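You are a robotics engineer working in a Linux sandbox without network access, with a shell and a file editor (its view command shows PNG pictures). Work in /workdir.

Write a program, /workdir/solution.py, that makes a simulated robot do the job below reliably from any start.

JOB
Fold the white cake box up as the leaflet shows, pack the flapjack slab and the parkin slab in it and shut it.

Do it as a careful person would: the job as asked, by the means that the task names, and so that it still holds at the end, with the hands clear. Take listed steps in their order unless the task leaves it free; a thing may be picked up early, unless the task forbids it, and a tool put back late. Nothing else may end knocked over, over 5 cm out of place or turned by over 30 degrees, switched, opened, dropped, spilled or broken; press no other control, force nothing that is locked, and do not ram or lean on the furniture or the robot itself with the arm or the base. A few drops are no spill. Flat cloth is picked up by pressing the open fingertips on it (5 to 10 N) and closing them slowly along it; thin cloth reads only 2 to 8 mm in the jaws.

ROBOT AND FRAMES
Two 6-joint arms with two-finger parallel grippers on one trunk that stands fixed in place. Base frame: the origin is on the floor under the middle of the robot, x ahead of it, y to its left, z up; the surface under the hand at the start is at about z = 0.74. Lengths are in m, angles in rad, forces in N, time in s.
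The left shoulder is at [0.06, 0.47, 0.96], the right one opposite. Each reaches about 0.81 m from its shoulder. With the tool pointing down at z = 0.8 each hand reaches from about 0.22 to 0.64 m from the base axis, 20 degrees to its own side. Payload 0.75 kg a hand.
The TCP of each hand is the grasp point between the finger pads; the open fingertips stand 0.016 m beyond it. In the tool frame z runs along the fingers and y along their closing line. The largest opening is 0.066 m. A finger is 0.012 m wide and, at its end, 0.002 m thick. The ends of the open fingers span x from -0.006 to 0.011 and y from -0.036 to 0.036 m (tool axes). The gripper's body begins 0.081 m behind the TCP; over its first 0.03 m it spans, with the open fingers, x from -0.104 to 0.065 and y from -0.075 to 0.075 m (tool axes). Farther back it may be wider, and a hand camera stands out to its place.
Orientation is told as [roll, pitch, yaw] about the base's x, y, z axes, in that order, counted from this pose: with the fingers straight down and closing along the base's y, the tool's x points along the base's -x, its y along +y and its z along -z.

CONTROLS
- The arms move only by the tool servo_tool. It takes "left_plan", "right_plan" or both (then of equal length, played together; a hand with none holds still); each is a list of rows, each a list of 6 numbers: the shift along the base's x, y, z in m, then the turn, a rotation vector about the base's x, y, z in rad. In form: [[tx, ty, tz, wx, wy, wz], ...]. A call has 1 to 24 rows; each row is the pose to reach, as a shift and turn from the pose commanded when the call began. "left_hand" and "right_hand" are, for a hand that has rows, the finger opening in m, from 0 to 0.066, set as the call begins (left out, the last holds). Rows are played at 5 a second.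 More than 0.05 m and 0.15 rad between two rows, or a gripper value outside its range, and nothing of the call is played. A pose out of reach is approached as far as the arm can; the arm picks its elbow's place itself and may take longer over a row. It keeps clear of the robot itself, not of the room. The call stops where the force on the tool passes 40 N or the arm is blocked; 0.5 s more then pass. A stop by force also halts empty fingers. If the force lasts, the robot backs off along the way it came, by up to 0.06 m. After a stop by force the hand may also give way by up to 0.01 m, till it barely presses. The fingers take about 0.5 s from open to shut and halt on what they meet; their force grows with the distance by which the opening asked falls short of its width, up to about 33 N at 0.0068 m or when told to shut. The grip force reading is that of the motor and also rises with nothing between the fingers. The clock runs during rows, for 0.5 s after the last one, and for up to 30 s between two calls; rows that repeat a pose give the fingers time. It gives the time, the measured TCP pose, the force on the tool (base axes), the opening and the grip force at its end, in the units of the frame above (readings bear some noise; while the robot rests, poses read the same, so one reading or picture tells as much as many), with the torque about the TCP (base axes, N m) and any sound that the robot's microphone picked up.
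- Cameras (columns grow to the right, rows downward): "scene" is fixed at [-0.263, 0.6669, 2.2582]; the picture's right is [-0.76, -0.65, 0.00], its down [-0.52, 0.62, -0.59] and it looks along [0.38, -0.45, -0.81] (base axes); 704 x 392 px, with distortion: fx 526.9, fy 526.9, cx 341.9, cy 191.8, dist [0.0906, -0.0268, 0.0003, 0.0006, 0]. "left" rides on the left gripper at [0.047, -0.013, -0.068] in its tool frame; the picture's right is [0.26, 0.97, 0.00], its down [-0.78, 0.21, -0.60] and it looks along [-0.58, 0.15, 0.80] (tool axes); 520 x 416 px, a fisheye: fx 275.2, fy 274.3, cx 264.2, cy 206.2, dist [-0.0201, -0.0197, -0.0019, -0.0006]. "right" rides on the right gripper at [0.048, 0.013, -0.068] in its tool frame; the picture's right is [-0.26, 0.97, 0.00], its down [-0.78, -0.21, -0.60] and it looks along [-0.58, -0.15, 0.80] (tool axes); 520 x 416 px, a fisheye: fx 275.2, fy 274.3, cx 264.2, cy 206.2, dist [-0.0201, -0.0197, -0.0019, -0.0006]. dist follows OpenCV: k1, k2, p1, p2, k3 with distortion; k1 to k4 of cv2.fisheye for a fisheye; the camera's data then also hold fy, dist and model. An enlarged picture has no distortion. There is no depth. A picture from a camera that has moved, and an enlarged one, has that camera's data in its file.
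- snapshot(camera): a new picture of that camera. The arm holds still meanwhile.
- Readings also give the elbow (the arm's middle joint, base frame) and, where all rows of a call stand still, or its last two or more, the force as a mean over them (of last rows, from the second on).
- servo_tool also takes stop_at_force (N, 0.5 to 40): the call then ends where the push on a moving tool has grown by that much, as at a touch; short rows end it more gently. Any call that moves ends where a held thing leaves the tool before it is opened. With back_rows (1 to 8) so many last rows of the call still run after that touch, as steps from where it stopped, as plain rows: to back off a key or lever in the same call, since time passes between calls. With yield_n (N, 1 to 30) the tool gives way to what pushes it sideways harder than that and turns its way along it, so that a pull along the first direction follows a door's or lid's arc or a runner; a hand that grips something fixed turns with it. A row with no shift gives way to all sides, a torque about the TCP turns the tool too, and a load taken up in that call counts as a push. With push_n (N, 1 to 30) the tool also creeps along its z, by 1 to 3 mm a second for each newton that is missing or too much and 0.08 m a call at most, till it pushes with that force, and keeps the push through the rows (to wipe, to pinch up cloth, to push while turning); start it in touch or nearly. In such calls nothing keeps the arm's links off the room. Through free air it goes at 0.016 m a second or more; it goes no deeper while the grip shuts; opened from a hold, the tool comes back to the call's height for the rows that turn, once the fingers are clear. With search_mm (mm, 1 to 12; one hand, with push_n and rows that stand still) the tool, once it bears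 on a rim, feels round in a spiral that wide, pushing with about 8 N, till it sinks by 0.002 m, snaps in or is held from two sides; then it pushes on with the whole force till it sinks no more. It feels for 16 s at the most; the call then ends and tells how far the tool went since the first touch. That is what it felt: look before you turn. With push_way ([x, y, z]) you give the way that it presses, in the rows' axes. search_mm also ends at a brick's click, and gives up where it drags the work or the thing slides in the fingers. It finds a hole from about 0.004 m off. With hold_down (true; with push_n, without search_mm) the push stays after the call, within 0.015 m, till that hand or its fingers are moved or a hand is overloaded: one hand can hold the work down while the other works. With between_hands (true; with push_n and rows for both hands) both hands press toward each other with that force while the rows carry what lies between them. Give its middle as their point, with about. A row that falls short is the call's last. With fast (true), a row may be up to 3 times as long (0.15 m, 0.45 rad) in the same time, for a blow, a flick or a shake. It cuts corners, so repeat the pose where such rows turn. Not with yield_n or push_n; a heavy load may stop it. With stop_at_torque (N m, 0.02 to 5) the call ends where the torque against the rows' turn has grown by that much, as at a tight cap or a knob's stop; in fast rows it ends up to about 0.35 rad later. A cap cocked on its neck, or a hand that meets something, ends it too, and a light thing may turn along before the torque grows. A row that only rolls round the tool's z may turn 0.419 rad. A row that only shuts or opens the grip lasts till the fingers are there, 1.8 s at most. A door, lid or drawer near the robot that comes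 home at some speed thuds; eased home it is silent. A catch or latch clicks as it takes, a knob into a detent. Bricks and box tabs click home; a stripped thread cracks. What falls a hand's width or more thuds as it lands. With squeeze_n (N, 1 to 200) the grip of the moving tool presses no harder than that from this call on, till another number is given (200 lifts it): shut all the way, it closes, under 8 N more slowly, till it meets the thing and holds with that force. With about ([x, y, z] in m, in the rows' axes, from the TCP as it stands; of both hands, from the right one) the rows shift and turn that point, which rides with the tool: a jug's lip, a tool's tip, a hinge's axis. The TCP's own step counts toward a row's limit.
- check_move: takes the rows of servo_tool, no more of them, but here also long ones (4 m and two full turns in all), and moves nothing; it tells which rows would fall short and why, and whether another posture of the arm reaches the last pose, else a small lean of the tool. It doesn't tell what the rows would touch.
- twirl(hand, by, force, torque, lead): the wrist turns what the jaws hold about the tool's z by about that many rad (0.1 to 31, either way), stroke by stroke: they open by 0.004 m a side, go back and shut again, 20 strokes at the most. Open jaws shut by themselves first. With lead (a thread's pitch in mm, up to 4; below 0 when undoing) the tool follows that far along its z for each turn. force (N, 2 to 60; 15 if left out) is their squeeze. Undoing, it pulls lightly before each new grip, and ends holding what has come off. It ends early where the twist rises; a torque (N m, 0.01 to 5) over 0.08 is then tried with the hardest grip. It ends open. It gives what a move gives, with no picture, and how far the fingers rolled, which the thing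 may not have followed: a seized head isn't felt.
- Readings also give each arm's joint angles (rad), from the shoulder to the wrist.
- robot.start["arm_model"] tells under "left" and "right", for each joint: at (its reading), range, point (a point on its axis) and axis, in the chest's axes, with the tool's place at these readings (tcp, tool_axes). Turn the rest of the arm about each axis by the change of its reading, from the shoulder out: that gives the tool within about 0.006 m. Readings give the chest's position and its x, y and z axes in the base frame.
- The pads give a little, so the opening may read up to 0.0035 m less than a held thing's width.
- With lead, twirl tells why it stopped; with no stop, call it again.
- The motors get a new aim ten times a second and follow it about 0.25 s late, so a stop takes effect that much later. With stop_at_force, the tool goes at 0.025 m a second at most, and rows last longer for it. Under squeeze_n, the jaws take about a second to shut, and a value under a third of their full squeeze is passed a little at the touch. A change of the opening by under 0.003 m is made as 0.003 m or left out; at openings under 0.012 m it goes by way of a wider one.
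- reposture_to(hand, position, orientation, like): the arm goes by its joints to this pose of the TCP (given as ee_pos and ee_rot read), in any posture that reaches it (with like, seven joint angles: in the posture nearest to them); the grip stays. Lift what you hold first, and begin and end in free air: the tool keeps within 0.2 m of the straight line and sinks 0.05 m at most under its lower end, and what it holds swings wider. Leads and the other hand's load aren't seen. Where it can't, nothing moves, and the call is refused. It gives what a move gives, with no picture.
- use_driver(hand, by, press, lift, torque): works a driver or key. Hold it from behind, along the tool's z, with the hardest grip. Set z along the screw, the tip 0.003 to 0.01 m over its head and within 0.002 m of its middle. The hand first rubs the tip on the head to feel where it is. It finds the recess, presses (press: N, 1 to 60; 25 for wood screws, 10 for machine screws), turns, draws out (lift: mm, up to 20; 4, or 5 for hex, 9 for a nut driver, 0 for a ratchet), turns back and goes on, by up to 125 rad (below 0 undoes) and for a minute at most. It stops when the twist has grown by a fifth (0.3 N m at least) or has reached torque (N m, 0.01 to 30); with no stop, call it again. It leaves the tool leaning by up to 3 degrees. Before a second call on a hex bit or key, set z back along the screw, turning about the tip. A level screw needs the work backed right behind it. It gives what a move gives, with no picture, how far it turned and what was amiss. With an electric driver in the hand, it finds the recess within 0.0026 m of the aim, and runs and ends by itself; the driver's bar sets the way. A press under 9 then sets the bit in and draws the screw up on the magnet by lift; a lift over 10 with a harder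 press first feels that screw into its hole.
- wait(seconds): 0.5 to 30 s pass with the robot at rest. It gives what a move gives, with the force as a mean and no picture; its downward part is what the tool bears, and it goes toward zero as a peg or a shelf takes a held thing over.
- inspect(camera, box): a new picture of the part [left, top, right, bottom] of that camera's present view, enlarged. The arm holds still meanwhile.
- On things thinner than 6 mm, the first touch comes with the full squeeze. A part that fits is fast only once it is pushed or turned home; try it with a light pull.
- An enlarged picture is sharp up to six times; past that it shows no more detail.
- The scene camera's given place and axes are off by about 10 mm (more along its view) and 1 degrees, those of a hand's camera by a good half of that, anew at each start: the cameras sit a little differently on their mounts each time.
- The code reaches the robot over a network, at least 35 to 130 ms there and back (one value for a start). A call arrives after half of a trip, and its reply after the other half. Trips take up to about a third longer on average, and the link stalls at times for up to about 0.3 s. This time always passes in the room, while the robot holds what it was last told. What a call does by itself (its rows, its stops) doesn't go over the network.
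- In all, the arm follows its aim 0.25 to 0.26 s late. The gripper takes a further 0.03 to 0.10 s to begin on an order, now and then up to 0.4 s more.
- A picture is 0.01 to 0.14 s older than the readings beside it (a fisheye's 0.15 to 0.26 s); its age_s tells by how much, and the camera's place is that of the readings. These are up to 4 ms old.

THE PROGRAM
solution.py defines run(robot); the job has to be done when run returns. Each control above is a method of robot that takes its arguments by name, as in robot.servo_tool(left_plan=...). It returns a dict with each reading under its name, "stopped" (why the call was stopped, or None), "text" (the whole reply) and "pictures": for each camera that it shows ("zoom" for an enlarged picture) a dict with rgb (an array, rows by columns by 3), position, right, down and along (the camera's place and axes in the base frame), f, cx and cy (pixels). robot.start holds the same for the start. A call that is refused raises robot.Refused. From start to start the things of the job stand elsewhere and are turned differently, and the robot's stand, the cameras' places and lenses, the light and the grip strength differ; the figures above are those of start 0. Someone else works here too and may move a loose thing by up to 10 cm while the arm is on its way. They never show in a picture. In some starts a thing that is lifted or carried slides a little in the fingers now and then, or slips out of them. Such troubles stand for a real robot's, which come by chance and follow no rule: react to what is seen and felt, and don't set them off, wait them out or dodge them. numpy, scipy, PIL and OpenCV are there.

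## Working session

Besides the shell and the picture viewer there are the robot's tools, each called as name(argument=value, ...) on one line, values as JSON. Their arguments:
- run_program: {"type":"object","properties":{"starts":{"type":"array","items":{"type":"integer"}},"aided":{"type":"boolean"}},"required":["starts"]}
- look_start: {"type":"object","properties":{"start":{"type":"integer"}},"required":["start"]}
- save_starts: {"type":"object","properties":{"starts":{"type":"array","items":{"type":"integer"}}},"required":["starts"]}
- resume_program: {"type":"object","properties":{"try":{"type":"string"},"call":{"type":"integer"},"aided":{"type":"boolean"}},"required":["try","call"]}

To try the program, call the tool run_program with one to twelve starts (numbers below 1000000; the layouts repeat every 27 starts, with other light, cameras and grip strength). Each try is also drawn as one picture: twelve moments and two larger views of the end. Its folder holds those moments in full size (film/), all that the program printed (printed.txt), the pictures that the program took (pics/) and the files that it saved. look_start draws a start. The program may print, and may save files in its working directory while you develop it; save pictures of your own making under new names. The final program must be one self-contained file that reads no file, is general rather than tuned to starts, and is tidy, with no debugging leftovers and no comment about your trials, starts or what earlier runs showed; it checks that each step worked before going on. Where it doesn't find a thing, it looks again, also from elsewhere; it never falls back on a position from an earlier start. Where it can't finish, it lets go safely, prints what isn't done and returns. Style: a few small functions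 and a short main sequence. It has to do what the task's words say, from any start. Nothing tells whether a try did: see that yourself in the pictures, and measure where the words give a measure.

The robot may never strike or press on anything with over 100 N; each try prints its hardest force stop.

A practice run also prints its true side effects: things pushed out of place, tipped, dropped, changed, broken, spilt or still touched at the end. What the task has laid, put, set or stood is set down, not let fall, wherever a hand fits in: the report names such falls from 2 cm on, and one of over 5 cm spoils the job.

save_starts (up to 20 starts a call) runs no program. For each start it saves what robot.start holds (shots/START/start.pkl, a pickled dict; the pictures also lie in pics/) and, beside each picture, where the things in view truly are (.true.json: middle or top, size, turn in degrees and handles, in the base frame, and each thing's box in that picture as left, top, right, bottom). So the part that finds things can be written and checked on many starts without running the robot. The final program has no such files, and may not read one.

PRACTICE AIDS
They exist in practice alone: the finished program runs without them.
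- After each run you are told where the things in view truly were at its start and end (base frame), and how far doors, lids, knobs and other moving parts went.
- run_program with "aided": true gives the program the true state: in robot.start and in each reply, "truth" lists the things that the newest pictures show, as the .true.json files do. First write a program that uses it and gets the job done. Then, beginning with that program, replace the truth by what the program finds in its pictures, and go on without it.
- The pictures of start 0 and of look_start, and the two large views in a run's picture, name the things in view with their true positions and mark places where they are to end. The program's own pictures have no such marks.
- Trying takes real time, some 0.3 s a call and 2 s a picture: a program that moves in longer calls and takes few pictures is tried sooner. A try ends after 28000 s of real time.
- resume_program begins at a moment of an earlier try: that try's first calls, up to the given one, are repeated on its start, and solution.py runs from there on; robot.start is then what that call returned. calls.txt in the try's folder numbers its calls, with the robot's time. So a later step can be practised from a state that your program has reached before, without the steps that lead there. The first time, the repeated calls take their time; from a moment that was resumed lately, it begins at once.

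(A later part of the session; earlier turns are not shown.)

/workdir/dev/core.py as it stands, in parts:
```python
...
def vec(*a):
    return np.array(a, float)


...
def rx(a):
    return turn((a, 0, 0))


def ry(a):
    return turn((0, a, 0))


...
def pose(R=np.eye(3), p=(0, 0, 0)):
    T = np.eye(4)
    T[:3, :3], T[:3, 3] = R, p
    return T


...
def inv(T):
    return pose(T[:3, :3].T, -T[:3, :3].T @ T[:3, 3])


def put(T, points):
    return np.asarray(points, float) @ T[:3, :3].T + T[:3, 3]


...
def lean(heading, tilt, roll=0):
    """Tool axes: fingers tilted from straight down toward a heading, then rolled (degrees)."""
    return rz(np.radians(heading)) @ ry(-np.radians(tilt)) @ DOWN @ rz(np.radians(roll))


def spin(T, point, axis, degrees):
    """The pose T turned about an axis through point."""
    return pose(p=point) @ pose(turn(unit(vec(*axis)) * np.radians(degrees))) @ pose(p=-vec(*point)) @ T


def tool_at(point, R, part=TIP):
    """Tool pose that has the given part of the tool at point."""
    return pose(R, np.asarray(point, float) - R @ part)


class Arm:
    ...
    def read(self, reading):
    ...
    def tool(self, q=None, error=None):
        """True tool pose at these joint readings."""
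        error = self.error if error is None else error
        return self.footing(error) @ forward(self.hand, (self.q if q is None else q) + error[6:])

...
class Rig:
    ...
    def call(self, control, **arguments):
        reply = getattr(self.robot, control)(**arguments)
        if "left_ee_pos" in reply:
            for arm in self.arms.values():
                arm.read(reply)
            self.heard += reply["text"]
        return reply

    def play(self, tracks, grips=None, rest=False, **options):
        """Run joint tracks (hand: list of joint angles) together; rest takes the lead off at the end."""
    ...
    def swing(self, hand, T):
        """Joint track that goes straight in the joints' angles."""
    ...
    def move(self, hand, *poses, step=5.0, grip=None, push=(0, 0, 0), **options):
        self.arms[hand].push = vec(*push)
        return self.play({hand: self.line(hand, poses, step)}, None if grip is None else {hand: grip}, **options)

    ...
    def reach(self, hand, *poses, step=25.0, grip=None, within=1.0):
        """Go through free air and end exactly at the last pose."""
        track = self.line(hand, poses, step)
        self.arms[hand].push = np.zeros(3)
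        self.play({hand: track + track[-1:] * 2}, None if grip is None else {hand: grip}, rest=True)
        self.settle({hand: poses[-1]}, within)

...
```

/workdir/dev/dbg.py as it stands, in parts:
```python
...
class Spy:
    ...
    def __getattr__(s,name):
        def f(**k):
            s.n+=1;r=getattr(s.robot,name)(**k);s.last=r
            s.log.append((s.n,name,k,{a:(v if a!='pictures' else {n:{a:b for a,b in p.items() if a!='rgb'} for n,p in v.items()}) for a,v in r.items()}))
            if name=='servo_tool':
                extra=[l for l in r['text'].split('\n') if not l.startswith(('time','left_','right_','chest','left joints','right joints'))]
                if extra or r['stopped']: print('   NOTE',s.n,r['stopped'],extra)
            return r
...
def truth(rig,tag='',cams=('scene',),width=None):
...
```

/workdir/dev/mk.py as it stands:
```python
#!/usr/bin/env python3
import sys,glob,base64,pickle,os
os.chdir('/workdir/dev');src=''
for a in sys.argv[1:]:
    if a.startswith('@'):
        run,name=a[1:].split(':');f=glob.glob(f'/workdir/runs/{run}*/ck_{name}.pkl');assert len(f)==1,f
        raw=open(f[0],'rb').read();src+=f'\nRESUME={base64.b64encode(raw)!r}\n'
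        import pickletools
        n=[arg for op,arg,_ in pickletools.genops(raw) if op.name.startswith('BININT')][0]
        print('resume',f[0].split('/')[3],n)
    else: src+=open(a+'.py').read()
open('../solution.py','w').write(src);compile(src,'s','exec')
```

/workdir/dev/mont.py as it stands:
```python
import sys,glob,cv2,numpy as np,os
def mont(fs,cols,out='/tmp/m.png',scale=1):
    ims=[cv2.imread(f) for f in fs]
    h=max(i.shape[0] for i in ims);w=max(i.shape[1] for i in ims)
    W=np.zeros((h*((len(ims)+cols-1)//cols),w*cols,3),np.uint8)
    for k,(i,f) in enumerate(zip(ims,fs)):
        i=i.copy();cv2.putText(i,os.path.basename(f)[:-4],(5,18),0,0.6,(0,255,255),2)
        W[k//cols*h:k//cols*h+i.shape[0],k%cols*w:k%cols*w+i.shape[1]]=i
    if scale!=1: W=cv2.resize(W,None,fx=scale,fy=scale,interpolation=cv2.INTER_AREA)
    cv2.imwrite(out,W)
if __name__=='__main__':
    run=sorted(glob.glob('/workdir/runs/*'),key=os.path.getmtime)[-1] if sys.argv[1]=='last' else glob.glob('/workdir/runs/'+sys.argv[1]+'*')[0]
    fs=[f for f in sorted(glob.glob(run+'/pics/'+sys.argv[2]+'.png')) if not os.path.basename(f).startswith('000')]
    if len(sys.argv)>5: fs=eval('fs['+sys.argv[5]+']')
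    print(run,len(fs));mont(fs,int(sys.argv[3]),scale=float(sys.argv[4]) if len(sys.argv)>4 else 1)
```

View /tmp/m.png

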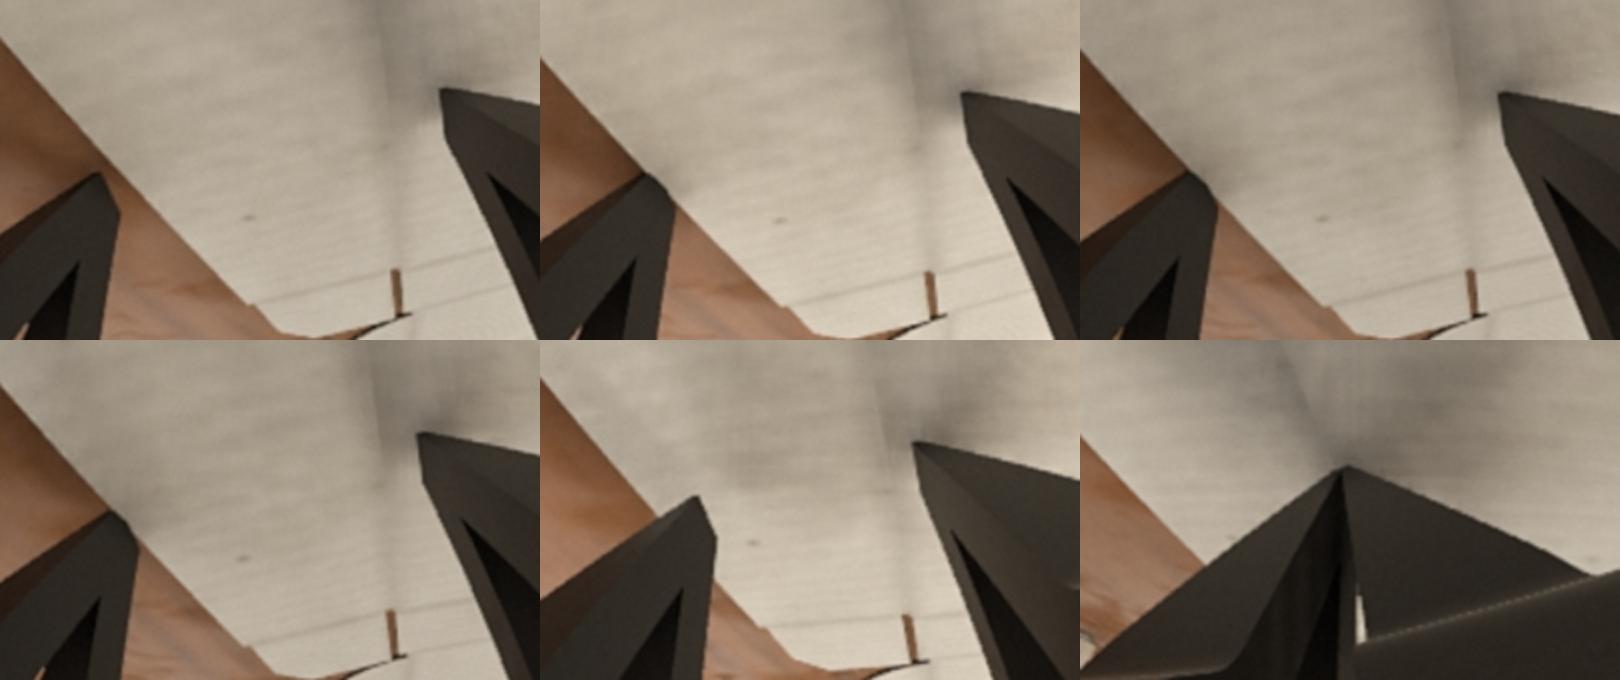

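resume_program(try="014_start11", call=46, aided=true)

```text
start 11: the program ran to its end; ended at 120 s after 30 calls; force stops 0; side effects: none; picture: runs/015_start11/film.png
truly, at the start (base frame, m): white cake box middle [0.336, 0.004, 0.741], turned 1.0 degrees; flapjack slab middle [0.413, -0.319, 0.75], turned -60.0 degrees; white cake box inside top [0.336, 0.006, 0.743], turned 1.0 degrees; parkin slab middle [0.545, 0.309, 0.75], turned 88.0 degrees; white cake box back wall middle [0.333, 0.105, 0.741], turned to -0.0 degrees (shut 90.0, open 0.0); white cake box lid middle [0.331, 0.2, 0.741], turned to 0.0 degrees (shut 90.0, open 0.0); white cake box left back ear middle [0.228, 0.102, 0.741], turned to 0.0 degrees (shut 90.0, open 0.0); white cake box right back ear middle [0.439, 0.107, 0.741], turned to 0.0 degrees (shut 90.0, open 0.0); white cake box left lid wing middle [0.236, 0.201, 0.741], turned to 0.0 degrees (shut 90.0, open 0.0); white cake box right lid wing middle [0.427, 0.206, 0.741], turned to 0.0 degrees (shut 90.0, open 0.0); white cake box lid flap middle [0.329, 0.291, 0.741], turned to 0.0 degrees (shut 90.0, open 0.0); white cake box left side middle [0.23, 0.002, 0.741], turned to -0.0 degrees (shut 90.0, open 0.0); white cake box right side middle [0.441, 0.007, 0.741], turned to -0.0 degrees (shut 90.0, open 0.0); white cake box left front ear middle [0.232, -0.101, 0.741], turned to -0.0 degrees (shut 90.0, open 0.0); white cake box front wall middle [0.338, -0.097, 0.741], turned to -0.0 degrees (shut 90.0, open 0.0); white cake box wall top middle [0.338, -0.124, 0.741], turned to -0.0 degrees (shut 90.0, open 0.0)
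truly, at the end (base frame, m): white cake box middle [0.335, 0.002, 0.742], turned 1.0 degrees; flapjack slab middle [0.413, -0.319, 0.75], turned -60.0 degrees; white cake box inside top [0.335, 0.003, 0.743], turned 1.0 degrees; parkin slab middle [0.545, 0.309, 0.75], turned 88.0 degrees; white cake box right side middle [0.441, 0.003, 0.742], turned to 0.1 degrees (shut 90.0, open 0.0); white cake box right front ear middle [0.442, -0.1, 0.742], turned to 0.0 degrees (shut 90.0, open 0.0); white cake box right back ear middle [0.44, 0.103, 0.742], turned to 0.1 degrees (shut 90.0, open 0.0); white cake box front wall middle [0.336, -0.099, 0.742], turned to 0.0 degrees (shut 90.0, open 0.0); white cake box back wall middle [0.334, 0.102, 0.742], turned to -0.0 degrees (shut 90.0, open 0.0); white cake box inner wall middle [0.337, -0.154, 0.742], turned to -0.0 degrees (shut 90.0, open 0.0); white cake box right lid wing middle [0.429, 0.202, 0.742], turned to 0.0 degrees (shut 90.0, open 0.0); white cake box left side middle [0.23, 0.001, 0.742], turned to 0.0 degrees (shut 90.0, open 0.0); white cake box lid middle [0.333, 0.198, 0.741], turned to 0.0 degrees (shut 90.0, open 0.0); white cake box left back ear middle [0.229, 0.101, 0.742], turned to 0.0 degrees (shut 90.0, open 0.0); box leaflet middle [0.704, -0.042, 0.873], turned -89.0 degrees; white cake box left lid wing middle [0.238, 0.2, 0.742], turned to 0.0 degrees (shut 90.0, open 0.0)
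truly, parts that move: white cake box back wall turns from 90 (shut) to 0 (open) degrees: -0 at the start, -0 to -0 on the way, -0 at the end; white cake box lid turns from 90 (shut) to 0 (open) degrees: 0 at the start, 0 to 0 on the way, 0 at the end; white cake box left back ear turns from 90 (shut) to 0 (open) degrees: 0 at the start, 0 to 0 on the way, 0 at the end; white cake box right back ear turns from 90 (shut) to 0 (open) degrees: 0 at the start, 0 to 0.1 on the way, 0.1 at the end; white cake box left lid wing turns from 90 (shut) to 0 (open) degrees: 0 at the start, 0 to 0 on the way, 0 at the end; white cake box right lid wing turns from 90 (shut) to 0 (open) degrees: 0 at the start, 0 to 0 on the way, 0 at the end; white cake box lid flap turns from 90 (shut) to 0 (open) degrees: 0 at the start, 0 to 0 on the way, 0 at the end; white cake box left side turns from 90 (shut) to 0 (open) degrees: -0 at the start, -0 to -0 on the way, 0 at the end
49 shut |  | ([0.34, 0.005, 0.741], 2.0, 0)
       [ 77.6 -10.3   2.2] [133.8 -10.   -0.1] [-4.8 -3.9 25.2] 56.3 9.3
51 2 | R=2.4 | ([0.34, 0.005, 0.741], 2.0, 0)
       [ 77.6 -10.4   2.1] [133.8 -10.1   1.9] [ 5.5  6.7 17.5] 56.2 10.2
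53 4 | R=4.8 | ([0.34, 0.005, 0.741], 2.0, 0)
       [ 77.4 -10.5   2.3] [133.6 -10.1   4. ] [ 4.1  5.1 17.3] 56.2 9.7
55 6 | R=7.3 | ([0.34, 0.005, 0.741], 2.0, 0)
       [ 77.3 -10.6   2.5] [133.1 -10.4   6.1] [ 7.8  8.3 16.7] 56.0 9.6
57 7 | R=8.1 | ([0.34, 0.005, 0.741], 2.0, 0)
       [ 77.3 -10.7   2.5] [133.  -10.5   6.6] [ 6.1  7.  16. ] 55.9 9.5
59 8 | R=9.3 | ([0.34, 0.005, 0.741], 2.0, 0)
       [ 77.  -10.7   2.8] [132.7 -10.5   8. ] [ 7.7  9.1 15.4] 55.9 9.8
61 9 | R=8.6 | ([0.339, 0.004, 0.741], 1.0, 0)
       [ 77.3 -12.1   2.5] [131.5 -11.9   8.1] [ 5.9  7.8 15.9] 54.5 9.2
63 10 | R=9.5 | ([0.339, 0.004, 0.741], 1.0, 0)
       [ 77.3 -12.2   2.5] [131.3 -12.    9. ] [ 5.5  6.8 16.9] 54.4 9.6
65 12 | R=12.1 | ([0.339, 0.004, 0.741], 1.0, 0)
       [ 77.2 -12.3   2.8] [130.7 -12.1  11.2] [ 7.   6.3 14.7] 54.2 9.6
67 14 |  | ([0.339, 0.004, 0.741], 1.0, 0)
       [ 77.8 -12.5   2.6] [124.7 -12.2  11.2] [ 2.8  1.4 18.7] 47.6 0.1
69 17 |  | ([0.34, 0.004, 0.741], 1.0, 0)
       [ 79.  -12.5   2.8] [108.9 -11.4   9.8] [-1.5 -0.3 18.7] 30.8 0.0
71 open |  | ([0.336, 0.002, 0.741], 1.0, 0)
       [ 74. -16.   3.] [137.  -15.8  19. ] [1.1 0.2 9.8] 65.0 0.1
74 free |  | ([0.335, 0.002, 0.742], 1.0, 0)
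76 10s |  | ([0.335, 0.002, 0.742], 1.0, 0)
```

```bash
cd /workdir/dev; python3 - <<'EOF'
import pickle
for run in ('014','015'):
  for n,name,k,r in pickle.load(open(f'../runs/{run}_start11/log.pkl','rb')):
    if name=='servo_tool' and n>43 and n<72: print(n,r['right_ft_force'],r['right_moment'],r['right_opening'],r['right_gripper_force'])
print(r['text'] if 'text' in r else '')
EOF
```

```text
44 [-6.4, -5.8, 2.5] [-0.04, 0.06, 0.01] 0.062 0.0
45 [-0.5, -1.0, 15.1] [-0.01, -0.03, -0.34] 0.062 0.2
47 [-1.3, -1.2, 16.7] [-0.01, 0.47, 0.07] 0.0553 9.6
49 [6.4, 6.2, 8.8] [0.06, 0.39, -0.08] 0.0539 4.6
51 [5.9, 6.4, 9.8] [0.05, 0.47, -0.15] 0.0538 3.8
53 [0.2, -0.5, 11.2] [-0.07, 0.34, 0.08] 0.0353 0.2
55 [-0.5, -0.1, 5.9] [0.0, 0.03, 0.07] 0.0 0.0
57 [4.0, 4.1, 4.3] [-0.03, 0.01, 0.0] 0.0 0.0
59 [3.7, 2.6, 0.5] [-0.07, -0.1, -0.04] 0.0 0.1
62 [2.9, -1.1, 6.4] [-0.09, 0.08, -0.07] 0.0649 0.1
64 [-0.1, 1.2, -3.5] [0.07, 0.02, -0.02] 0.066 0.2
48 [-4.8, -3.9, 25.2] [-0.06, 0.26, -0.12] 0.0563 9.3
50 [5.5, 6.7, 17.5] [-0.01, 0.58, -0.05] 0.0562 10.2
52 [4.1, 5.1, 17.3] [0.1, 0.49, -0.1] 0.0562 9.7
54 [7.8, 8.3, 16.7] [0.02, 0.64, 0.07] 0.056 9.6
56 [6.1, 7.0, 16.0] [0.02, 0.69, 0.06] 0.0559 9.5
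58 [7.7, 9.1, 15.4] [0.02, 0.57, -0.18] 0.0559 9.8
60 [5.9, 7.8, 15.9] [0.05, 0.62, -0.16] 0.0545 9.2
62 [5.5, 6.8, 16.9] [0.05, 0.67, -0.16] 0.0544 9.6
64 [7.0, 6.3, 14.7] [0.08, 0.59, -0.06] 0.0542 9.6
66 [2.8, 1.4, 18.7] [-0.05, 0.34, -0.18] 0.0476 0.1
68 [-1.5, -0.3, 18.7] [-0.09, 0.41, 0.07] 0.0308 0.0
70 [1.1, 0.2, 9.8] [0.09, 0.25, -0.1] 0.065 0.1
taken
```

```bash
cd /workdir/dev; cat > e10.py <<'EOF'
@guarded
def run(rig):
    B=rig.box;h='right'
    w=66;R=rx(np.radians(3))@lean(0,0,0);inner=lambda w:vec(3.4,w/2,15);outer=lambda w:vec(3.4,-w/2,15)
    def P(z,w): return tool_at((-97,-70,z),R,inner(w))
    def both(tag=''):
        a=rig.arms[h];A,b=truth(rig,tag,('right',));M=inv(B)@a.tool();print('      ',put(M,inner(a.opening)),put(M,outer(a.opening)),a.force,round(a.opening,1),g[0])
    g=[0]
    def mv(*a,**k): rig.move(h,*a,**k);g[0]=rig.robot.last['right_gripper_force'],rig.robot.last['right_moment']
    rig.play({h:rig.swing(h,B@P(80,w))},{h:w});rig.reach(h,B@P(10,w))
    mv(B@P(2.7,w));mv(B@P(2.7,w),push=(0,0,-18));both()
    mv(*[B@P(2.7,w)]*6,push=(0,0,-18),grip=0,squeeze_n=10);both('shut')
    w=rig.arms[h].opening;T=inv(B)@rig.arms[h].tool();pivot=put(T,inner(w));pivot[2]=2.7;T=tool_at(pivot,R,inner(w))
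    for a in (5,10,15,20,25,30,40,50):
        mv(B@spin(T,pivot,(-1,0,0),a),push=(0,0,-18));both(str(a))
        if rig.arms[h].opening<40: break
    T=rig.arms[h].tool(rig.arms[h].aim)
    mv(T,T,T,push=(0,0,-15),grip=66);both('open')
    rig.move(h,pose(p=(0,-20,60))@T,step=15);truth(rig,'free',('scene','right'))
    rig.call('wait',seconds=10);truth(rig,'10s',('scene','right',))
EOF
./mk.py core see flat dbg @008:cal e10
```

```text
resume 008_start11 36
```

resume_program(try="008_start11", call=36, aided=true)

```text
start 11: the program ran to its end; ended at 115 s after 36 calls; force stops 0; side effects: none; picture: runs/016_start11/film.png
truly, at the start (base frame, m): white cake box middle [0.336, 0.004, 0.741], turned 1.0 degrees; flapjack slab middle [0.413, -0.319, 0.75], turned -60.0 degrees; white cake box inside top [0.336, 0.006, 0.743], turned 1.0 degrees; parkin slab middle [0.545, 0.309, 0.75], turned 88.0 degrees; white cake box back wall middle [0.333, 0.105, 0.741], turned to -0.0 degrees (shut 90.0, open 0.0); white cake box lid middle [0.331, 0.2, 0.741], turned to 0.0 degrees (shut 90.0, open 0.0); white cake box left back ear middle [0.228, 0.102, 0.741], turned to 0.0 degrees (shut 90.0, open 0.0); white cake box right back ear middle [0.439, 0.107, 0.741], turned to 0.0 degrees (shut 90.0, open 0.0); white cake box left lid wing middle [0.236, 0.201, 0.741], turned to 0.0 degrees (shut 90.0, open 0.0); white cake box right lid wing middle [0.427, 0.206, 0.741], turned to 0.0 degrees (shut 90.0, open 0.0); white cake box lid flap middle [0.329, 0.291, 0.741], turned to 0.0 degrees (shut 90.0, open 0.0); white cake box left side middle [0.23, 0.002, 0.741], turned to -0.0 degrees (shut 90.0, open 0.0); white cake box right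 side middle [0.441, 0.007, 0.741], turned to -0.0 degrees (shut 90.0, open 0.0); white cake box left front ear middle [0.232, -0.101, 0.741], turned to -0.0 degrees (shut 90.0, open 0.0); white cake box front wall middle [0.338, -0.097, 0.741], turned to -0.0 degrees (shut 90.0, open 0.0); white cake box wall top middle [0.338, -0.124, 0.741], turned to -0.0 degrees (shut 90.0, open 0.0)
truly, at the end (base frame, m): white cake box middle [0.333, -0.001, 0.742], turned 1.0 degrees; flapjack slab middle [0.413, -0.319, 0.75], turned -60.0 degrees; white cake box inside top [0.333, 0.001, 0.743], turned 1.0 degrees; parkin slab middle [0.545, 0.309, 0.75], turned 88.0 degrees; white cake box left front ear middle [0.23, -0.106, 0.742], turned to 0.0 degrees (shut 90.0, open 0.0); white cake box wall top middle [0.337, -0.129, 0.742], turned to -0.0 degrees (shut 90.0, open 0.0); white cake box inner wall middle [0.337, -0.156, 0.742], turned to -0.0 degrees (shut 90.0, open 0.0); white cake box front wall middle [0.336, -0.101, 0.742], turned to 0.0 degrees (shut 90.0, open 0.0); white cake box left side middle [0.228, -0.003, 0.742], turned to 0.0 degrees (shut 90.0, open 0.0); white cake box right front ear middle [0.441, -0.1, 0.742], turned to 0.0 degrees (shut 90.0, open 0.0); white cake box left back ear middle [0.225, 0.097, 0.742], turned to 0.0 degrees (shut 90.0, open 0.0); white cake box right side middle [0.439, 0.002, 0.742], turned to -0.0 degrees (shut 90.0, open 0.0); white cake box back wall middle [0.331, 0.1, 0.742], turned to -0.0 degrees (shut 90.0, open 0.0); white cake box right back ear middle [0.436, 0.102, 0.742], turned to -0.0 degrees (shut 90.0, open 0.0); white cake box left lid wing middle [0.233, 0.196, 0.742], turned to 0.0 degrees (shut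 90.0, open 0.0); white cake box lid middle [0.328, 0.195, 0.741], turned to 0.0 degrees (shut 90.0, open 0.0)
truly, parts that move: white cake box back wall turns from 90 (shut) to 0 (open) degrees: -0 at the start, -0 to -0 on the way, -0 at the end; white cake box lid turns from 90 (shut) to 0 (open) degrees: 0 at the start, 0 to 0 on the way, 0 at the end; white cake box left back ear turns from 90 (shut) to 0 (open) degrees: 0 at the start, 0 to 0 on the way, 0 at the end; white cake box right back ear turns from 90 (shut) to 0 (open) degrees: 0 at the start, 0 to 0 on the way, -0 at the end; white cake box left lid wing turns from 90 (shut) to 0 (open) degrees: 0 at the start, 0 to 0 on the way, 0 at the end; white cake box right lid wing turns from 90 (shut) to 0 (open) degrees: 0 at the start, 0 to 0 on the way, 0 at the end; white cake box lid flap turns from 90 (shut) to 0 (open) degrees: 0 at the start, 0 to 0 on the way, 0 at the end; white cake box left side turns from 90 (shut) to 0 (open) degrees: -0 at the start, -0 to -0 on the way, 0 at the end
right hand out of reach, approached as far as the arm can: row 1 (row 1: the arm would meet the robot's body; short by 0.018 m and 0.105 rad)"]
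52 10 |  | ([0.336, 0.003, 0.742], 1.0, 0)
       [-97.3 -73.8   3.2] [ -97.3 -136.     0.1] [-1.7 -5.2 22.1] 62.2 (9.5, [0.08, 0.03, 0.08])
   NOTE 53 None ["right hand out of reach, approached as far as the arm can: row 1 (row 1: the arm would meet the robot's body; short by 0.018 m and 0.105 rad)"]
54 15 |  | ([0.336, 0.003, 0.742], 1.0, 0)
       [-97.3 -73.9   3.1] [ -97.3 -136.     0.1] [-1.5 -4.3 22.3] 62.2 (9.7, [0.22, 0.03, 0.09])
   NOTE 55 None ["right hand out of reach, approached as far as the arm can: row 1 (row 1: the arm would meet the robot's body; short by 0.017 m and 0.105 rad)"]
56 20 |  | ([0.336, 0.003, 0.742], 1.0, 0)
       [-97.3 -73.9   3.1] [ -97.3 -136.     0.1] [-1.2 -4.1 21.9] 62.2 (9.4, [0.23, -0.01, 0.05])
   NOTE 57 None ["right hand out of reach, approached as far as the arm can: row 1 (row 1: the arm would meet the robot's body; short by 0.018 m and 0.122 rad)"]
58 25 |  | ([0.336, 0.003, 0.742], 1.0, 0)
       [-97.3 -73.9   3.1] [ -97.3 -136.     0.1] [-0.2 -4.3 22.2] 62.2 (9.5, [0.26, 0.04, 0.04])
   NOTE 59 None ["right hand out of reach, approached as far as the arm can: row 1 (row 1: the arm would meet the robot's body; short by 0.016 m and 0.122 rad)"]
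60 30 |  | ([0.336, 0.003, 0.742], 1.0, 0)
       [-97.3 -73.9   3.1] [ -97.3 -136.     0.1] [-1.6 -5.4 22.4] 62.2 (9.3, [0.33, 0.0, 0.07])
   NOTE 61 None ["right hand out of reach, approached as far as the arm can: row 1 (row 1: the arm would meet the robot's body; short by 0.017 m and 0.122 rad)"]
62 40 |  | ([0.336, 0.003, 0.742], 1.0, 0)
       [-97.3 -73.9   3.1] [ -97.3 -136.     0.1] [-1.5 -5.4 22.4] 62.2 (9.5, [0.35, 0.01, 0.04])
   NOTE 63 None ["right hand out of reach, approached as far as the arm can: row 1 (row 1: the arm would meet the robot's body; short by 0.017 m and 0.122 rad)"]
64 50 |  | ([0.336, 0.003, 0.742], 1.0, 0)
       [-97.3 -73.9   3.1] [ -97.3 -136.     0.1] [-1.5 -5.6 23.1] 62.2 (9.1, [0.37, 0.0, 0.08])
   NOTE 65 None ["right hand out of reach, approached as far as the arm can: row 1 (row 1: the arm would meet the robot's body; short by 0.015 m and 0.035 rad)"]
66 open |  | ([0.336, 0.004, 0.742], 1.0, 0)
       [-97.  -70.7   3.7] [ -97.2 -136.5    0.2] [ 1.3  0.7 22.5] 65.9 (0.0, [-0.85, 0.06, -0.01])
69 free |  | ([0.333, -0.001, 0.742], 1.0, 0)
72 10s |  | ([0.333, -0.001, 0.742], 1.0, 0)
```

```bash
cd /workdir/dev; sed -i 's/lean(0,0,0);inner=lambda w:vec(3.4,w\/2,15);outer=lambda w:vec(3.4,-w\/2,15)/lean(0,33,0);inner=lambda w:vec(8.3,w\/2,15);outer=lambda w:vec(8.3,-w\/2,15)/; s/(-97,-70,z)/(100,-70,z)/; s/for a in (5,10,15,20,25,30,40,50)/for a in (5,10,15,20,25,30,35,40)/' e10.py; python3 - <<'EOF'
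s=open('/workdir/dev/dbg.py').read()
s=s.replace("if extra or r['stopped']: print('   NOTE',s.n,r['stopped'],extra)","extra=[l[:150] for l in extra if not l.startswith('stops so far')]\n                if extra: print('   NOTE',s.n,extra)")
open('/workdir/dev/dbg.py','w').write(s)
EOF
./mk.py core see flat dbg @008:cal e10
```

```text
resume 008_start11 36
```

resume_program(try="008_start11", call=36, aided=true)

```text
start 11: the program ran to its end; ended at 119 s after 36 calls; force stops 0; side effects: none; picture: runs/017_start11/film.png
truly, at the start (base frame, m): white cake box middle [0.336, 0.004, 0.741], turned 1.0 degrees; flapjack slab middle [0.413, -0.319, 0.75], turned -60.0 degrees; white cake box inside top [0.336, 0.006, 0.743], turned 1.0 degrees; parkin slab middle [0.545, 0.309, 0.75], turned 88.0 degrees; white cake box back wall middle [0.333, 0.105, 0.741], turned to -0.0 degrees (shut 90.0, open 0.0); white cake box lid middle [0.331, 0.2, 0.741], turned to 0.0 degrees (shut 90.0, open 0.0); white cake box left back ear middle [0.228, 0.102, 0.741], turned to 0.0 degrees (shut 90.0, open 0.0); white cake box right back ear middle [0.439, 0.107, 0.741], turned to 0.0 degrees (shut 90.0, open 0.0); white cake box left lid wing middle [0.236, 0.201, 0.741], turned to 0.0 degrees (shut 90.0, open 0.0); white cake box right lid wing middle [0.427, 0.206, 0.741], turned to 0.0 degrees (shut 90.0, open 0.0); white cake box lid flap middle [0.329, 0.291, 0.741], turned to 0.0 degrees (shut 90.0, open 0.0); white cake box left side middle [0.23, 0.002, 0.741], turned to -0.0 degrees (shut 90.0, open 0.0); white cake box right side middle [0.441, 0.007, 0.741], turned to -0.0 degrees (shut 90.0, open 0.0); white cake box left front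 ear middle [0.232, -0.101, 0.741], turned to -0.0 degrees (shut 90.0, open 0.0); white cake box front wall middle [0.338, -0.097, 0.741], turned to -0.0 degrees (shut 90.0, open 0.0); white cake box wall top middle [0.338, -0.124, 0.741], turned to -0.0 degrees (shut 90.0, open 0.0)
truly, at the end (base frame, m): white cake box middle [0.334, 0.0, 0.742], turned 1.0 degrees; flapjack slab middle [0.413, -0.319, 0.75], turned -60.0 degrees; white cake box inside top [0.334, 0.002, 0.743], turned 1.0 degrees; parkin slab middle [0.545, 0.309, 0.75], turned 88.0 degrees; white cake box right front ear middle [0.441, -0.101, 0.745], turned to 7.2 degrees (shut 90.0, open 0.0); white cake box front wall middle [0.335, -0.101, 0.742], turned to 0.1 degrees (shut 90.0, open 0.0); white cake box wall top middle [0.335, -0.128, 0.742], turned to -0.0 degrees (shut 90.0, open 0.0); white cake box right side middle [0.439, 0.001, 0.742], turned to -0.0 degrees (shut 90.0, open 0.0); white cake box inner wall middle [0.336, -0.155, 0.742], turned to -0.0 degrees (shut 90.0, open 0.0); white cake box right back ear middle [0.438, 0.101, 0.742], turned to 0.0 degrees (shut 90.0, open 0.0); white cake box back wall middle [0.333, 0.101, 0.742], turned to -0.1 degrees (shut 90.0, open 0.0); white cake box left side middle [0.228, -0.001, 0.742], turned to -0.0 degrees (shut 90.0, open 0.0); box leaflet middle [0.704, -0.042, 0.873], turned -89.0 degrees; white cake box left back ear middle [0.227, 0.099, 0.742], turned to 0.0 degrees (shut 90.0, open 0.0); white cake box right lid wing middle [0.427, 0.2, 0.742], turned to 0.0 degrees (shut 90.0, open 0.0); white cake box lid middle [0.332, 0.196, 0.742], turned to 0.1 degrees (shut 90.0, open 0.0)
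truly, parts that move: white cake box back wall turns from 90 (shut) to 0 (open) degrees: -0 at the start, -0.1 to -0 on the way, -0.1 at the end; white cake box lid turns from 90 (shut) to 0 (open) degrees: 0 at the start, 0 to 0.1 on the way, 0.1 at the end; white cake box left back ear turns from 90 (shut) to 0 (open) degrees: 0 at the start, 0 to 0 on the way, 0 at the end; white cake box right back ear turns from 90 (shut) to 0 (open) degrees: 0 at the start, 0 to 0 on the way, 0 at the end; white cake box left lid wing turns from 90 (shut) to 0 (open) degrees: 0 at the start, 0 to 0 on the way, 0 at the end; white cake box right lid wing turns from 90 (shut) to 0 (open) degrees: 0 at the start, 0 to 0 on the way, 0 at the end; white cake box lid flap turns from 90 (shut) to 0 (open) degrees: 0 at the start, 0 to 0 on the way, 0 at the end; white cake box left side turns from 90 (shut) to 0 (open) degrees: -0 at the start, -0 to -0 on the way, -0 at the end
46  |  | ([0.337, 0.004, 0.742], 2.0, 0)
       [100.5 -69.7   3.2] [ 100.3 -135.5   -0.4] [-0.2 -2.1 18.4] 65.9 (0.2, [-0.62, -0.08, 0.0])
48 shut |  | ([0.337, 0.004, 0.742], 2.0, 0)
       [102.  -81.8   2.3] [ 100.7 -135.5   -0.3] [-5.9 -6.8 27.2] 53.8 (8.8, [-0.56, 0.18, -0.27])
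50 5 | Rf=3.1 | ([0.337, 0.004, 0.742], 2.0, 0)
       [102.  -82.3   2.3] [ 100.7 -135.2    2.7] [-2.6 -4.9 18. ] 52.9 (8.9, [0.64, -0.05, 0.11])
52 10 | Rf=8.0 | ([0.337, 0.004, 0.742], 2.0, 0)
       [102.  -82.    3.1] [ 100.7 -134.7    8. ] [-2.3 -4.1 18.8] 52.9 (8.2, [0.65, -0.05, 0.08])
54 15 | Rf=12.9 | ([0.337, 0.004, 0.742], 2.0, 0)
       [102.  -81.7   3. ] [ 100.8 -133.6   12.6] [-1.2 -4.1 19.4] 52.8 (8.1, [0.58, -0.06, 0.05])
56 20 | Rf=17.5 | ([0.337, 0.004, 0.742], 2.0, 0)
       [102.1 -81.6   4. ] [ 100.9 -132.7   17.5] [-1.6 -4.3 20.4] 52.8 (8.5, [0.59, -0.03, 0.13])
58 25 | Rf=22.1 | ([0.337, 0.004, 0.742], 2.0, 0)
       [102.2 -81.3   4.4] [ 101.  -131.    22.1] [-0.3 -3.7 20.7] 52.8 (8.2, [0.62, -0.01, -0.09])
60 30 | Rf=26.8 | ([0.337, 0.004, 0.742], 2.0, 0)
       [102.2 -81.    4.6] [ 101.  -129.1   26.4] [-1.1 -4.3 21.8] 52.8 (7.8, [0.6, -0.09, -0.21])
62 35 | Rf=31.6 | ([0.337, 0.004, 0.742], 2.0, 0)
       [102.2 -80.3   5.3] [ 101.3 -126.3   31. ] [-1.  -4.9 22.1] 52.7 (8.1, [0.6, -0.12, -0.31])
64 40 | Rf=36.3 | ([0.336, 0.004, 0.742], 2.0, 0)
       [102.1 -80.2   5.4] [ 101.4 -124.    34.8] [ 0.1 -3.3 21.8] 52.7 (7.1, [0.57, -0.12, -0.26])
66 open |  | ([0.336, 0.004, 0.742], 2.0, 0)
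       [101.9 -77.5   3. ] [ 101.3 -129.8   39.3] [-0.6 -4.2 20.9] 63.7 (0.1, [0.4, 0.0, -0.12])
69 free | Rf=7.2 | ([0.334, 0.0, 0.742], 1.0, 0)
72 10s | Rf=7.2 | ([0.334, 0.0, 0.742], 1.0, 0)
```

```bash
cd /workdir/dev; cat > e9.py <<'EOF'
@guarded
def run(rig):
    B=rig.box;h='right'
    w=62;R=ry(np.radians(3.5))@lean(90,28,0);inner=lambda w:vec(8.3,w/2,15);outer=lambda w:vec(8.3,-w/2,15)
    def P(z,w): return tool_at((74,-10,z),R,inner(w))
    def both(tag=''):
        r=rig.call('wait',seconds=1.0)
        a=rig.arms[h];A,b=truth(rig,tag,('right',));M=inv(B)@a.tool();print('      ',put(M,inner(a.opening)),put(M,outer(a.opening)),a.force,round(a.opening,1),r['right_gripper_force'],r['right_moment'])
    def mv(*a,**k): rig.move(h,*a,**k)
    N=(0,0,-31)
    mv(B@P(2.7,w),push=N);both()
    mv(*[B@P(2.7,w)]*6,push=N,grip=0,squeeze_n=18);both('shut')
    w=rig.arms[h].opening;T=inv(B)@rig.arms[h].tool();pivot=put(T,inner(w));pivot[2]=2.7;T=tool_at(pivot,R,inner(w))
    for a in (4,8,12,16,20,25,30,35,40):
        mv(B@spin(T,pivot,(0,-1,0),a),push=N);both(str(a))
        if rig.arms[h].opening<40: break
    T=rig.arms[h].tool(rig.arms[h].aim)
    mv(T,T,T,push=N,grip=66);both('open')
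    rig.move(h,pose(p=(0,0,60))@T,step=15);truth(rig,'free',('scene','right'))
EOF
./mk.py core see flat dbg @014:press e9
```

```text
resume 014_start11 46
```

resume_program(try="014_start11", call=46, aided=true)

```text
start 11: the program ran to its end; ended at 130 s after 35 calls; force stops 1, the hardest at 40 N; side effects: bake box is still touched; bake box right side is still touched; picture: runs/018_start11/film.png
truly, at the start (base frame, m): white cake box middle [0.336, 0.004, 0.741], turned 1.0 degrees; flapjack slab middle [0.413, -0.319, 0.75], turned -60.0 degrees; white cake box inside top [0.336, 0.006, 0.743], turned 1.0 degrees; parkin slab middle [0.545, 0.309, 0.75], turned 88.0 degrees; white cake box back wall middle [0.333, 0.105, 0.741], turned to -0.0 degrees (shut 90.0, open 0.0); white cake box lid middle [0.331, 0.2, 0.741], turned to 0.0 degrees (shut 90.0, open 0.0); white cake box left back ear middle [0.228, 0.102, 0.741], turned to 0.0 degrees (shut 90.0, open 0.0); white cake box right back ear middle [0.439, 0.107, 0.741], turned to 0.0 degrees (shut 90.0, open 0.0); white cake box left lid wing middle [0.236, 0.201, 0.741], turned to 0.0 degrees (shut 90.0, open 0.0); white cake box right lid wing middle [0.427, 0.206, 0.741], turned to 0.0 degrees (shut 90.0, open 0.0); white cake box lid flap middle [0.329, 0.291, 0.741], turned to 0.0 degrees (shut 90.0, open 0.0); white cake box left side middle [0.23, 0.002, 0.741], turned to -0.0 degrees (shut 90.0, open 0.0); white cake box right side middle [0.441, 0.007, 0.741], turned to -0.0 degrees (shut 90.0, open 0.0); white cake box left front ear middle [0.232, -0.101, 0.741], turned to -0.0 degrees (shut 90.0, open 0.0); white cake box front wall middle [0.338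, -0.097, 0.741], turned to -0.0 degrees (shut 90.0, open 0.0); white cake box wall top middle [0.338, -0.124, 0.741], turned to -0.0 degrees (shut 90.0, open 0.0)
truly, at the end (base frame, m): white cake box middle [0.348, 0.0, 0.746], turned 2.0 degrees; flapjack slab middle [0.413, -0.319, 0.75], turned -60.0 degrees; white cake box inside top [0.348, 0.002, 0.748], turned 2.0 degrees; parkin slab middle [0.545, 0.309, 0.75], turned 88.0 degrees; white cake box right side middle [0.454, 0.004, 0.752], turned to 9.9 degrees (shut 90.0, open 0.0); white cake box right front ear middle [0.457, -0.099, 0.755], turned to 0.0 degrees (shut 90.0, open 0.0); white cake box right back ear middle [0.45, 0.104, 0.748], turned to 0.0 degrees (shut 90.0, open 0.0); white cake box front wall middle [0.352, -0.101, 0.75], turned to 0.1 degrees (shut 90.0, open 0.0); white cake box back wall middle [0.345, 0.101, 0.743], turned to 0.9 degrees (shut 90.0, open 0.0); white cake box left side middle [0.243, -0.004, 0.745], turned to 0.0 degrees (shut 90.0, open 0.0); white cake box left back ear middle [0.24, 0.097, 0.742], turned to 0.7 degrees (shut 90.0, open 0.0); white cake box right lid wing middle [0.437, 0.202, 0.744], turned to 0.0 degrees (shut 90.0, open 0.0); white cake box lid middle [0.342, 0.196, 0.743], turned to 0.8 degrees (shut 90.0, open 0.0); white cake box left lid wing middle [0.246, 0.196, 0.742], turned to 0.0 degrees (shut 90.0, open 0.0); box leaflet middle [0.704, -0.042, 0.873], turned -89.0 degrees; white cake box lid flap middle [0.339, 0.287, 0.743], turned to 0.0 degrees (shut 90.0, open 0.0)
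truly, parts that move: white cake box back wall turns from 90 (shut) to 0 (open) degrees: -0 at the start, -0 to 0.9 on the way, 0.9 at the end; white cake box lid turns from 90 (shut) to 0 (open) degrees: 0 at the start, 0 to 0.8 on the way, 0.8 at the end; white cake box left back ear turns from 90 (shut) to 0 (open) degrees: 0 at the start, 0 to 0.7 on the way, 0.7 at the end; white cake box right back ear turns from 90 (shut) to 0 (open) degrees: 0 at the start, 0 to 0 on the way, 0 at the end; white cake box left lid wing turns from 90 (shut) to 0 (open) degrees: 0 at the start, 0 to 0 on the way, 0 at the end; white cake box right lid wing turns from 90 (shut) to 0 (open) degrees: 0 at the start, 0 to 0 on the way, 0 at the end; white cake box lid flap turns from 90 (shut) to 0 (open) degrees: 0 at the start, 0 to 0 on the way, 0 at the end; white cake box left side turns from 90 (shut) to 0 (open) degrees: -0 at the start, -0 to -0 on the way, 0 at the end
 [0.04, 0.81, -0.03]
59 8 | R=8.1 | ([0.342, 0.005, 0.741], 2.0, 0)
       [ 83.3 -11.2   2.5] [134.8 -11.    6.8] [ 7.2  7.8 23.9] 51.7 16.5 [-0.01, 0.79, 0.02]
62 12 | R=12.2 | ([0.342, 0.005, 0.741], 2.0, 0)
       [ 83.3 -11.5   2.8] [134.2 -11.4  10.3] [ 8.2  9.7 22.5] 51.5 16.9 [0.09, 0.77, -0.05]
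65 16 | R=14.8 | ([0.341, 0.004, 0.741], 1.0, 0)
       [ 87.5 -12.8   2.9] [132.2 -12.7  12.8] [ 8.9  8.1 21.4] 45.8 15.4 [0.07, 0.49, -0.02]
68 20 | R=17.7 | ([0.34, 0.004, 0.741], 1.0, 0)
       [ 87.7 -13.7   3.2] [130.4 -13.7  15.2] [ 9.2  8.3 20.6] 44.3 16.3 [0.08, 0.4, -0.11]
71 25 | R=22.3 | ([0.34, 0.003, 0.741], 1.0, 0)
       [ 87.1 -14.1   3.6] [128.6 -14.   19.1] [10.2  8.4 19. ] 44.3 16.5 [0.06, 0.53, -0.09]
74 30 | R=27.1 | ([0.339, 0.003, 0.741], 1.0, 0)
       [ 86.2 -14.3   3.6] [126.3 -14.3  22.4] [ 9.2  8.6 20.9] 44.3 16.3 [0.04, 0.45, -0.11]
77 35 | R=31.0 | ([0.339, 0.003, 0.741], 1.0, 0)
       [ 85.8 -14.3   3.7] [124.4 -14.6  25.6] [ 4.6  7.2 20.8] 44.3 15.9 [0.04, 0.39, -0.28]
   NOTE 78 ['stopped in row 2 (right hand): the force on the tool passed its limit at 40 N (the readings are from after the stop); the commanded pose is now the me']
80 40 | R=9.9 Lb=0.7 back=0.9 lid=0.8 | ([0.348, 0.0, 0.746], 2.0, 2)
       [ 92.1 -15.9   8.3] [ 92.1 -15.9   8.3] [-1.6  0.3 -0.3] 0.0 22.0 [-0.02, 0.01, -0.04]
Traceback (most recent call last):
  File "solution.py", line 497, in run
    try: f(rig)
         ~^^^^^
  File "solution.py", line 520, in run
    mv(T,T,T,push=N,grip=66);both('open')
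    ~~^^^^^^^^^^^^^^^^^^^^^^
  File "solution.py", line 511, in mv
    def mv(*a,**k): rig.move(h,*a,**k)
                    ~~~~~~~~^^^^^^^^^^
  File "solution.py", line 277, in move
    return self.play({hand: self.line(hand, poses, step)}, None if grip is None else {hand: grip}, **options)
           ~~~~~~~~~^^^^^^^^^^^^^^^^^^^^^^^^^^^^^^^^^^^^^^^^^^^^^^^^^^^^^^^^^^^^^^^^^^^^^^^^^^^^^^^^^^^^^^^^^
  File "solution.py", line 240, in play
    reply = self.call("servo_tool", **arguments)
  File "solution.py", line 215, in call
    reply = getattr(self.robot, control)(**arguments)
  File "solution.py", line 462, in f
    s.n+=1;r=getattr(s.robot,name)(**k);s.last=r
             ~~~~~~~~~~~~~~~~~~~~~^^^^^
Refused: row 1 steps farther than a row can; nothing moved
```

```bash
cd /workdir/dev; python3 mont.py last '*right' 3 0.9 -6:; cat ../runs/018_start11/printed.txt | head -12
```

```text
/workdir/runs/018_start11 6
50  |  | ([0.339, 0.005, 0.741], 2.0, 0)
       [ 76.  -11.    2.5] [137.6  -9.8  -0.2] [-7.5 -7.2 31.4] 61.6 0.0 [0.06, -0.73, -0.26]
53 shut |  | ([0.342, 0.005, 0.741], 2.0, 0)
       [ 83.6 -10.8   2.1] [135.6 -10.3  -0.2] [-3.  -2.2 30.3] 52.1 16.4 [0.08, 0.26, 0.04]
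56 4 | R=3.4 | ([0.342, 0.005, 0.741], 2.0, 0)
       [ 83.5 -10.8   2.3] [135.5 -10.6   2.9] [ 6.7  7.8 25. ] 52.0 15.3 [0.04, 0.81, -0.03]
59 8 | R=8.1 | ([0.342, 0.005, 0.741], 2.0, 0)
       [ 83.3 -11.2   2.5] [134.8 -11.    6.8] [ 7.2  7.8 23.9] 51.7 16.5 [-0.01, 0.79, 0.02]
62 12 | R=12.2 | ([0.342, 0.005, 0.741], 2.0, 0)
       [ 83.3 -11.5   2.8] [134.2 -11.4  10.3] [ 8.2  9.7 22.5] 51.5 16.9 [0.09, 0.77, -0.05]
65 16 | R=14.8 | ([0.341, 0.004, 0.741], 1.0, 0)
       [ 87.5 -12.8   2.9] [132.2 -12.7  12.8] [ 8.9  8.1 21.4] 45.8 15.4 [0.07, 0.49, -0.02]
```

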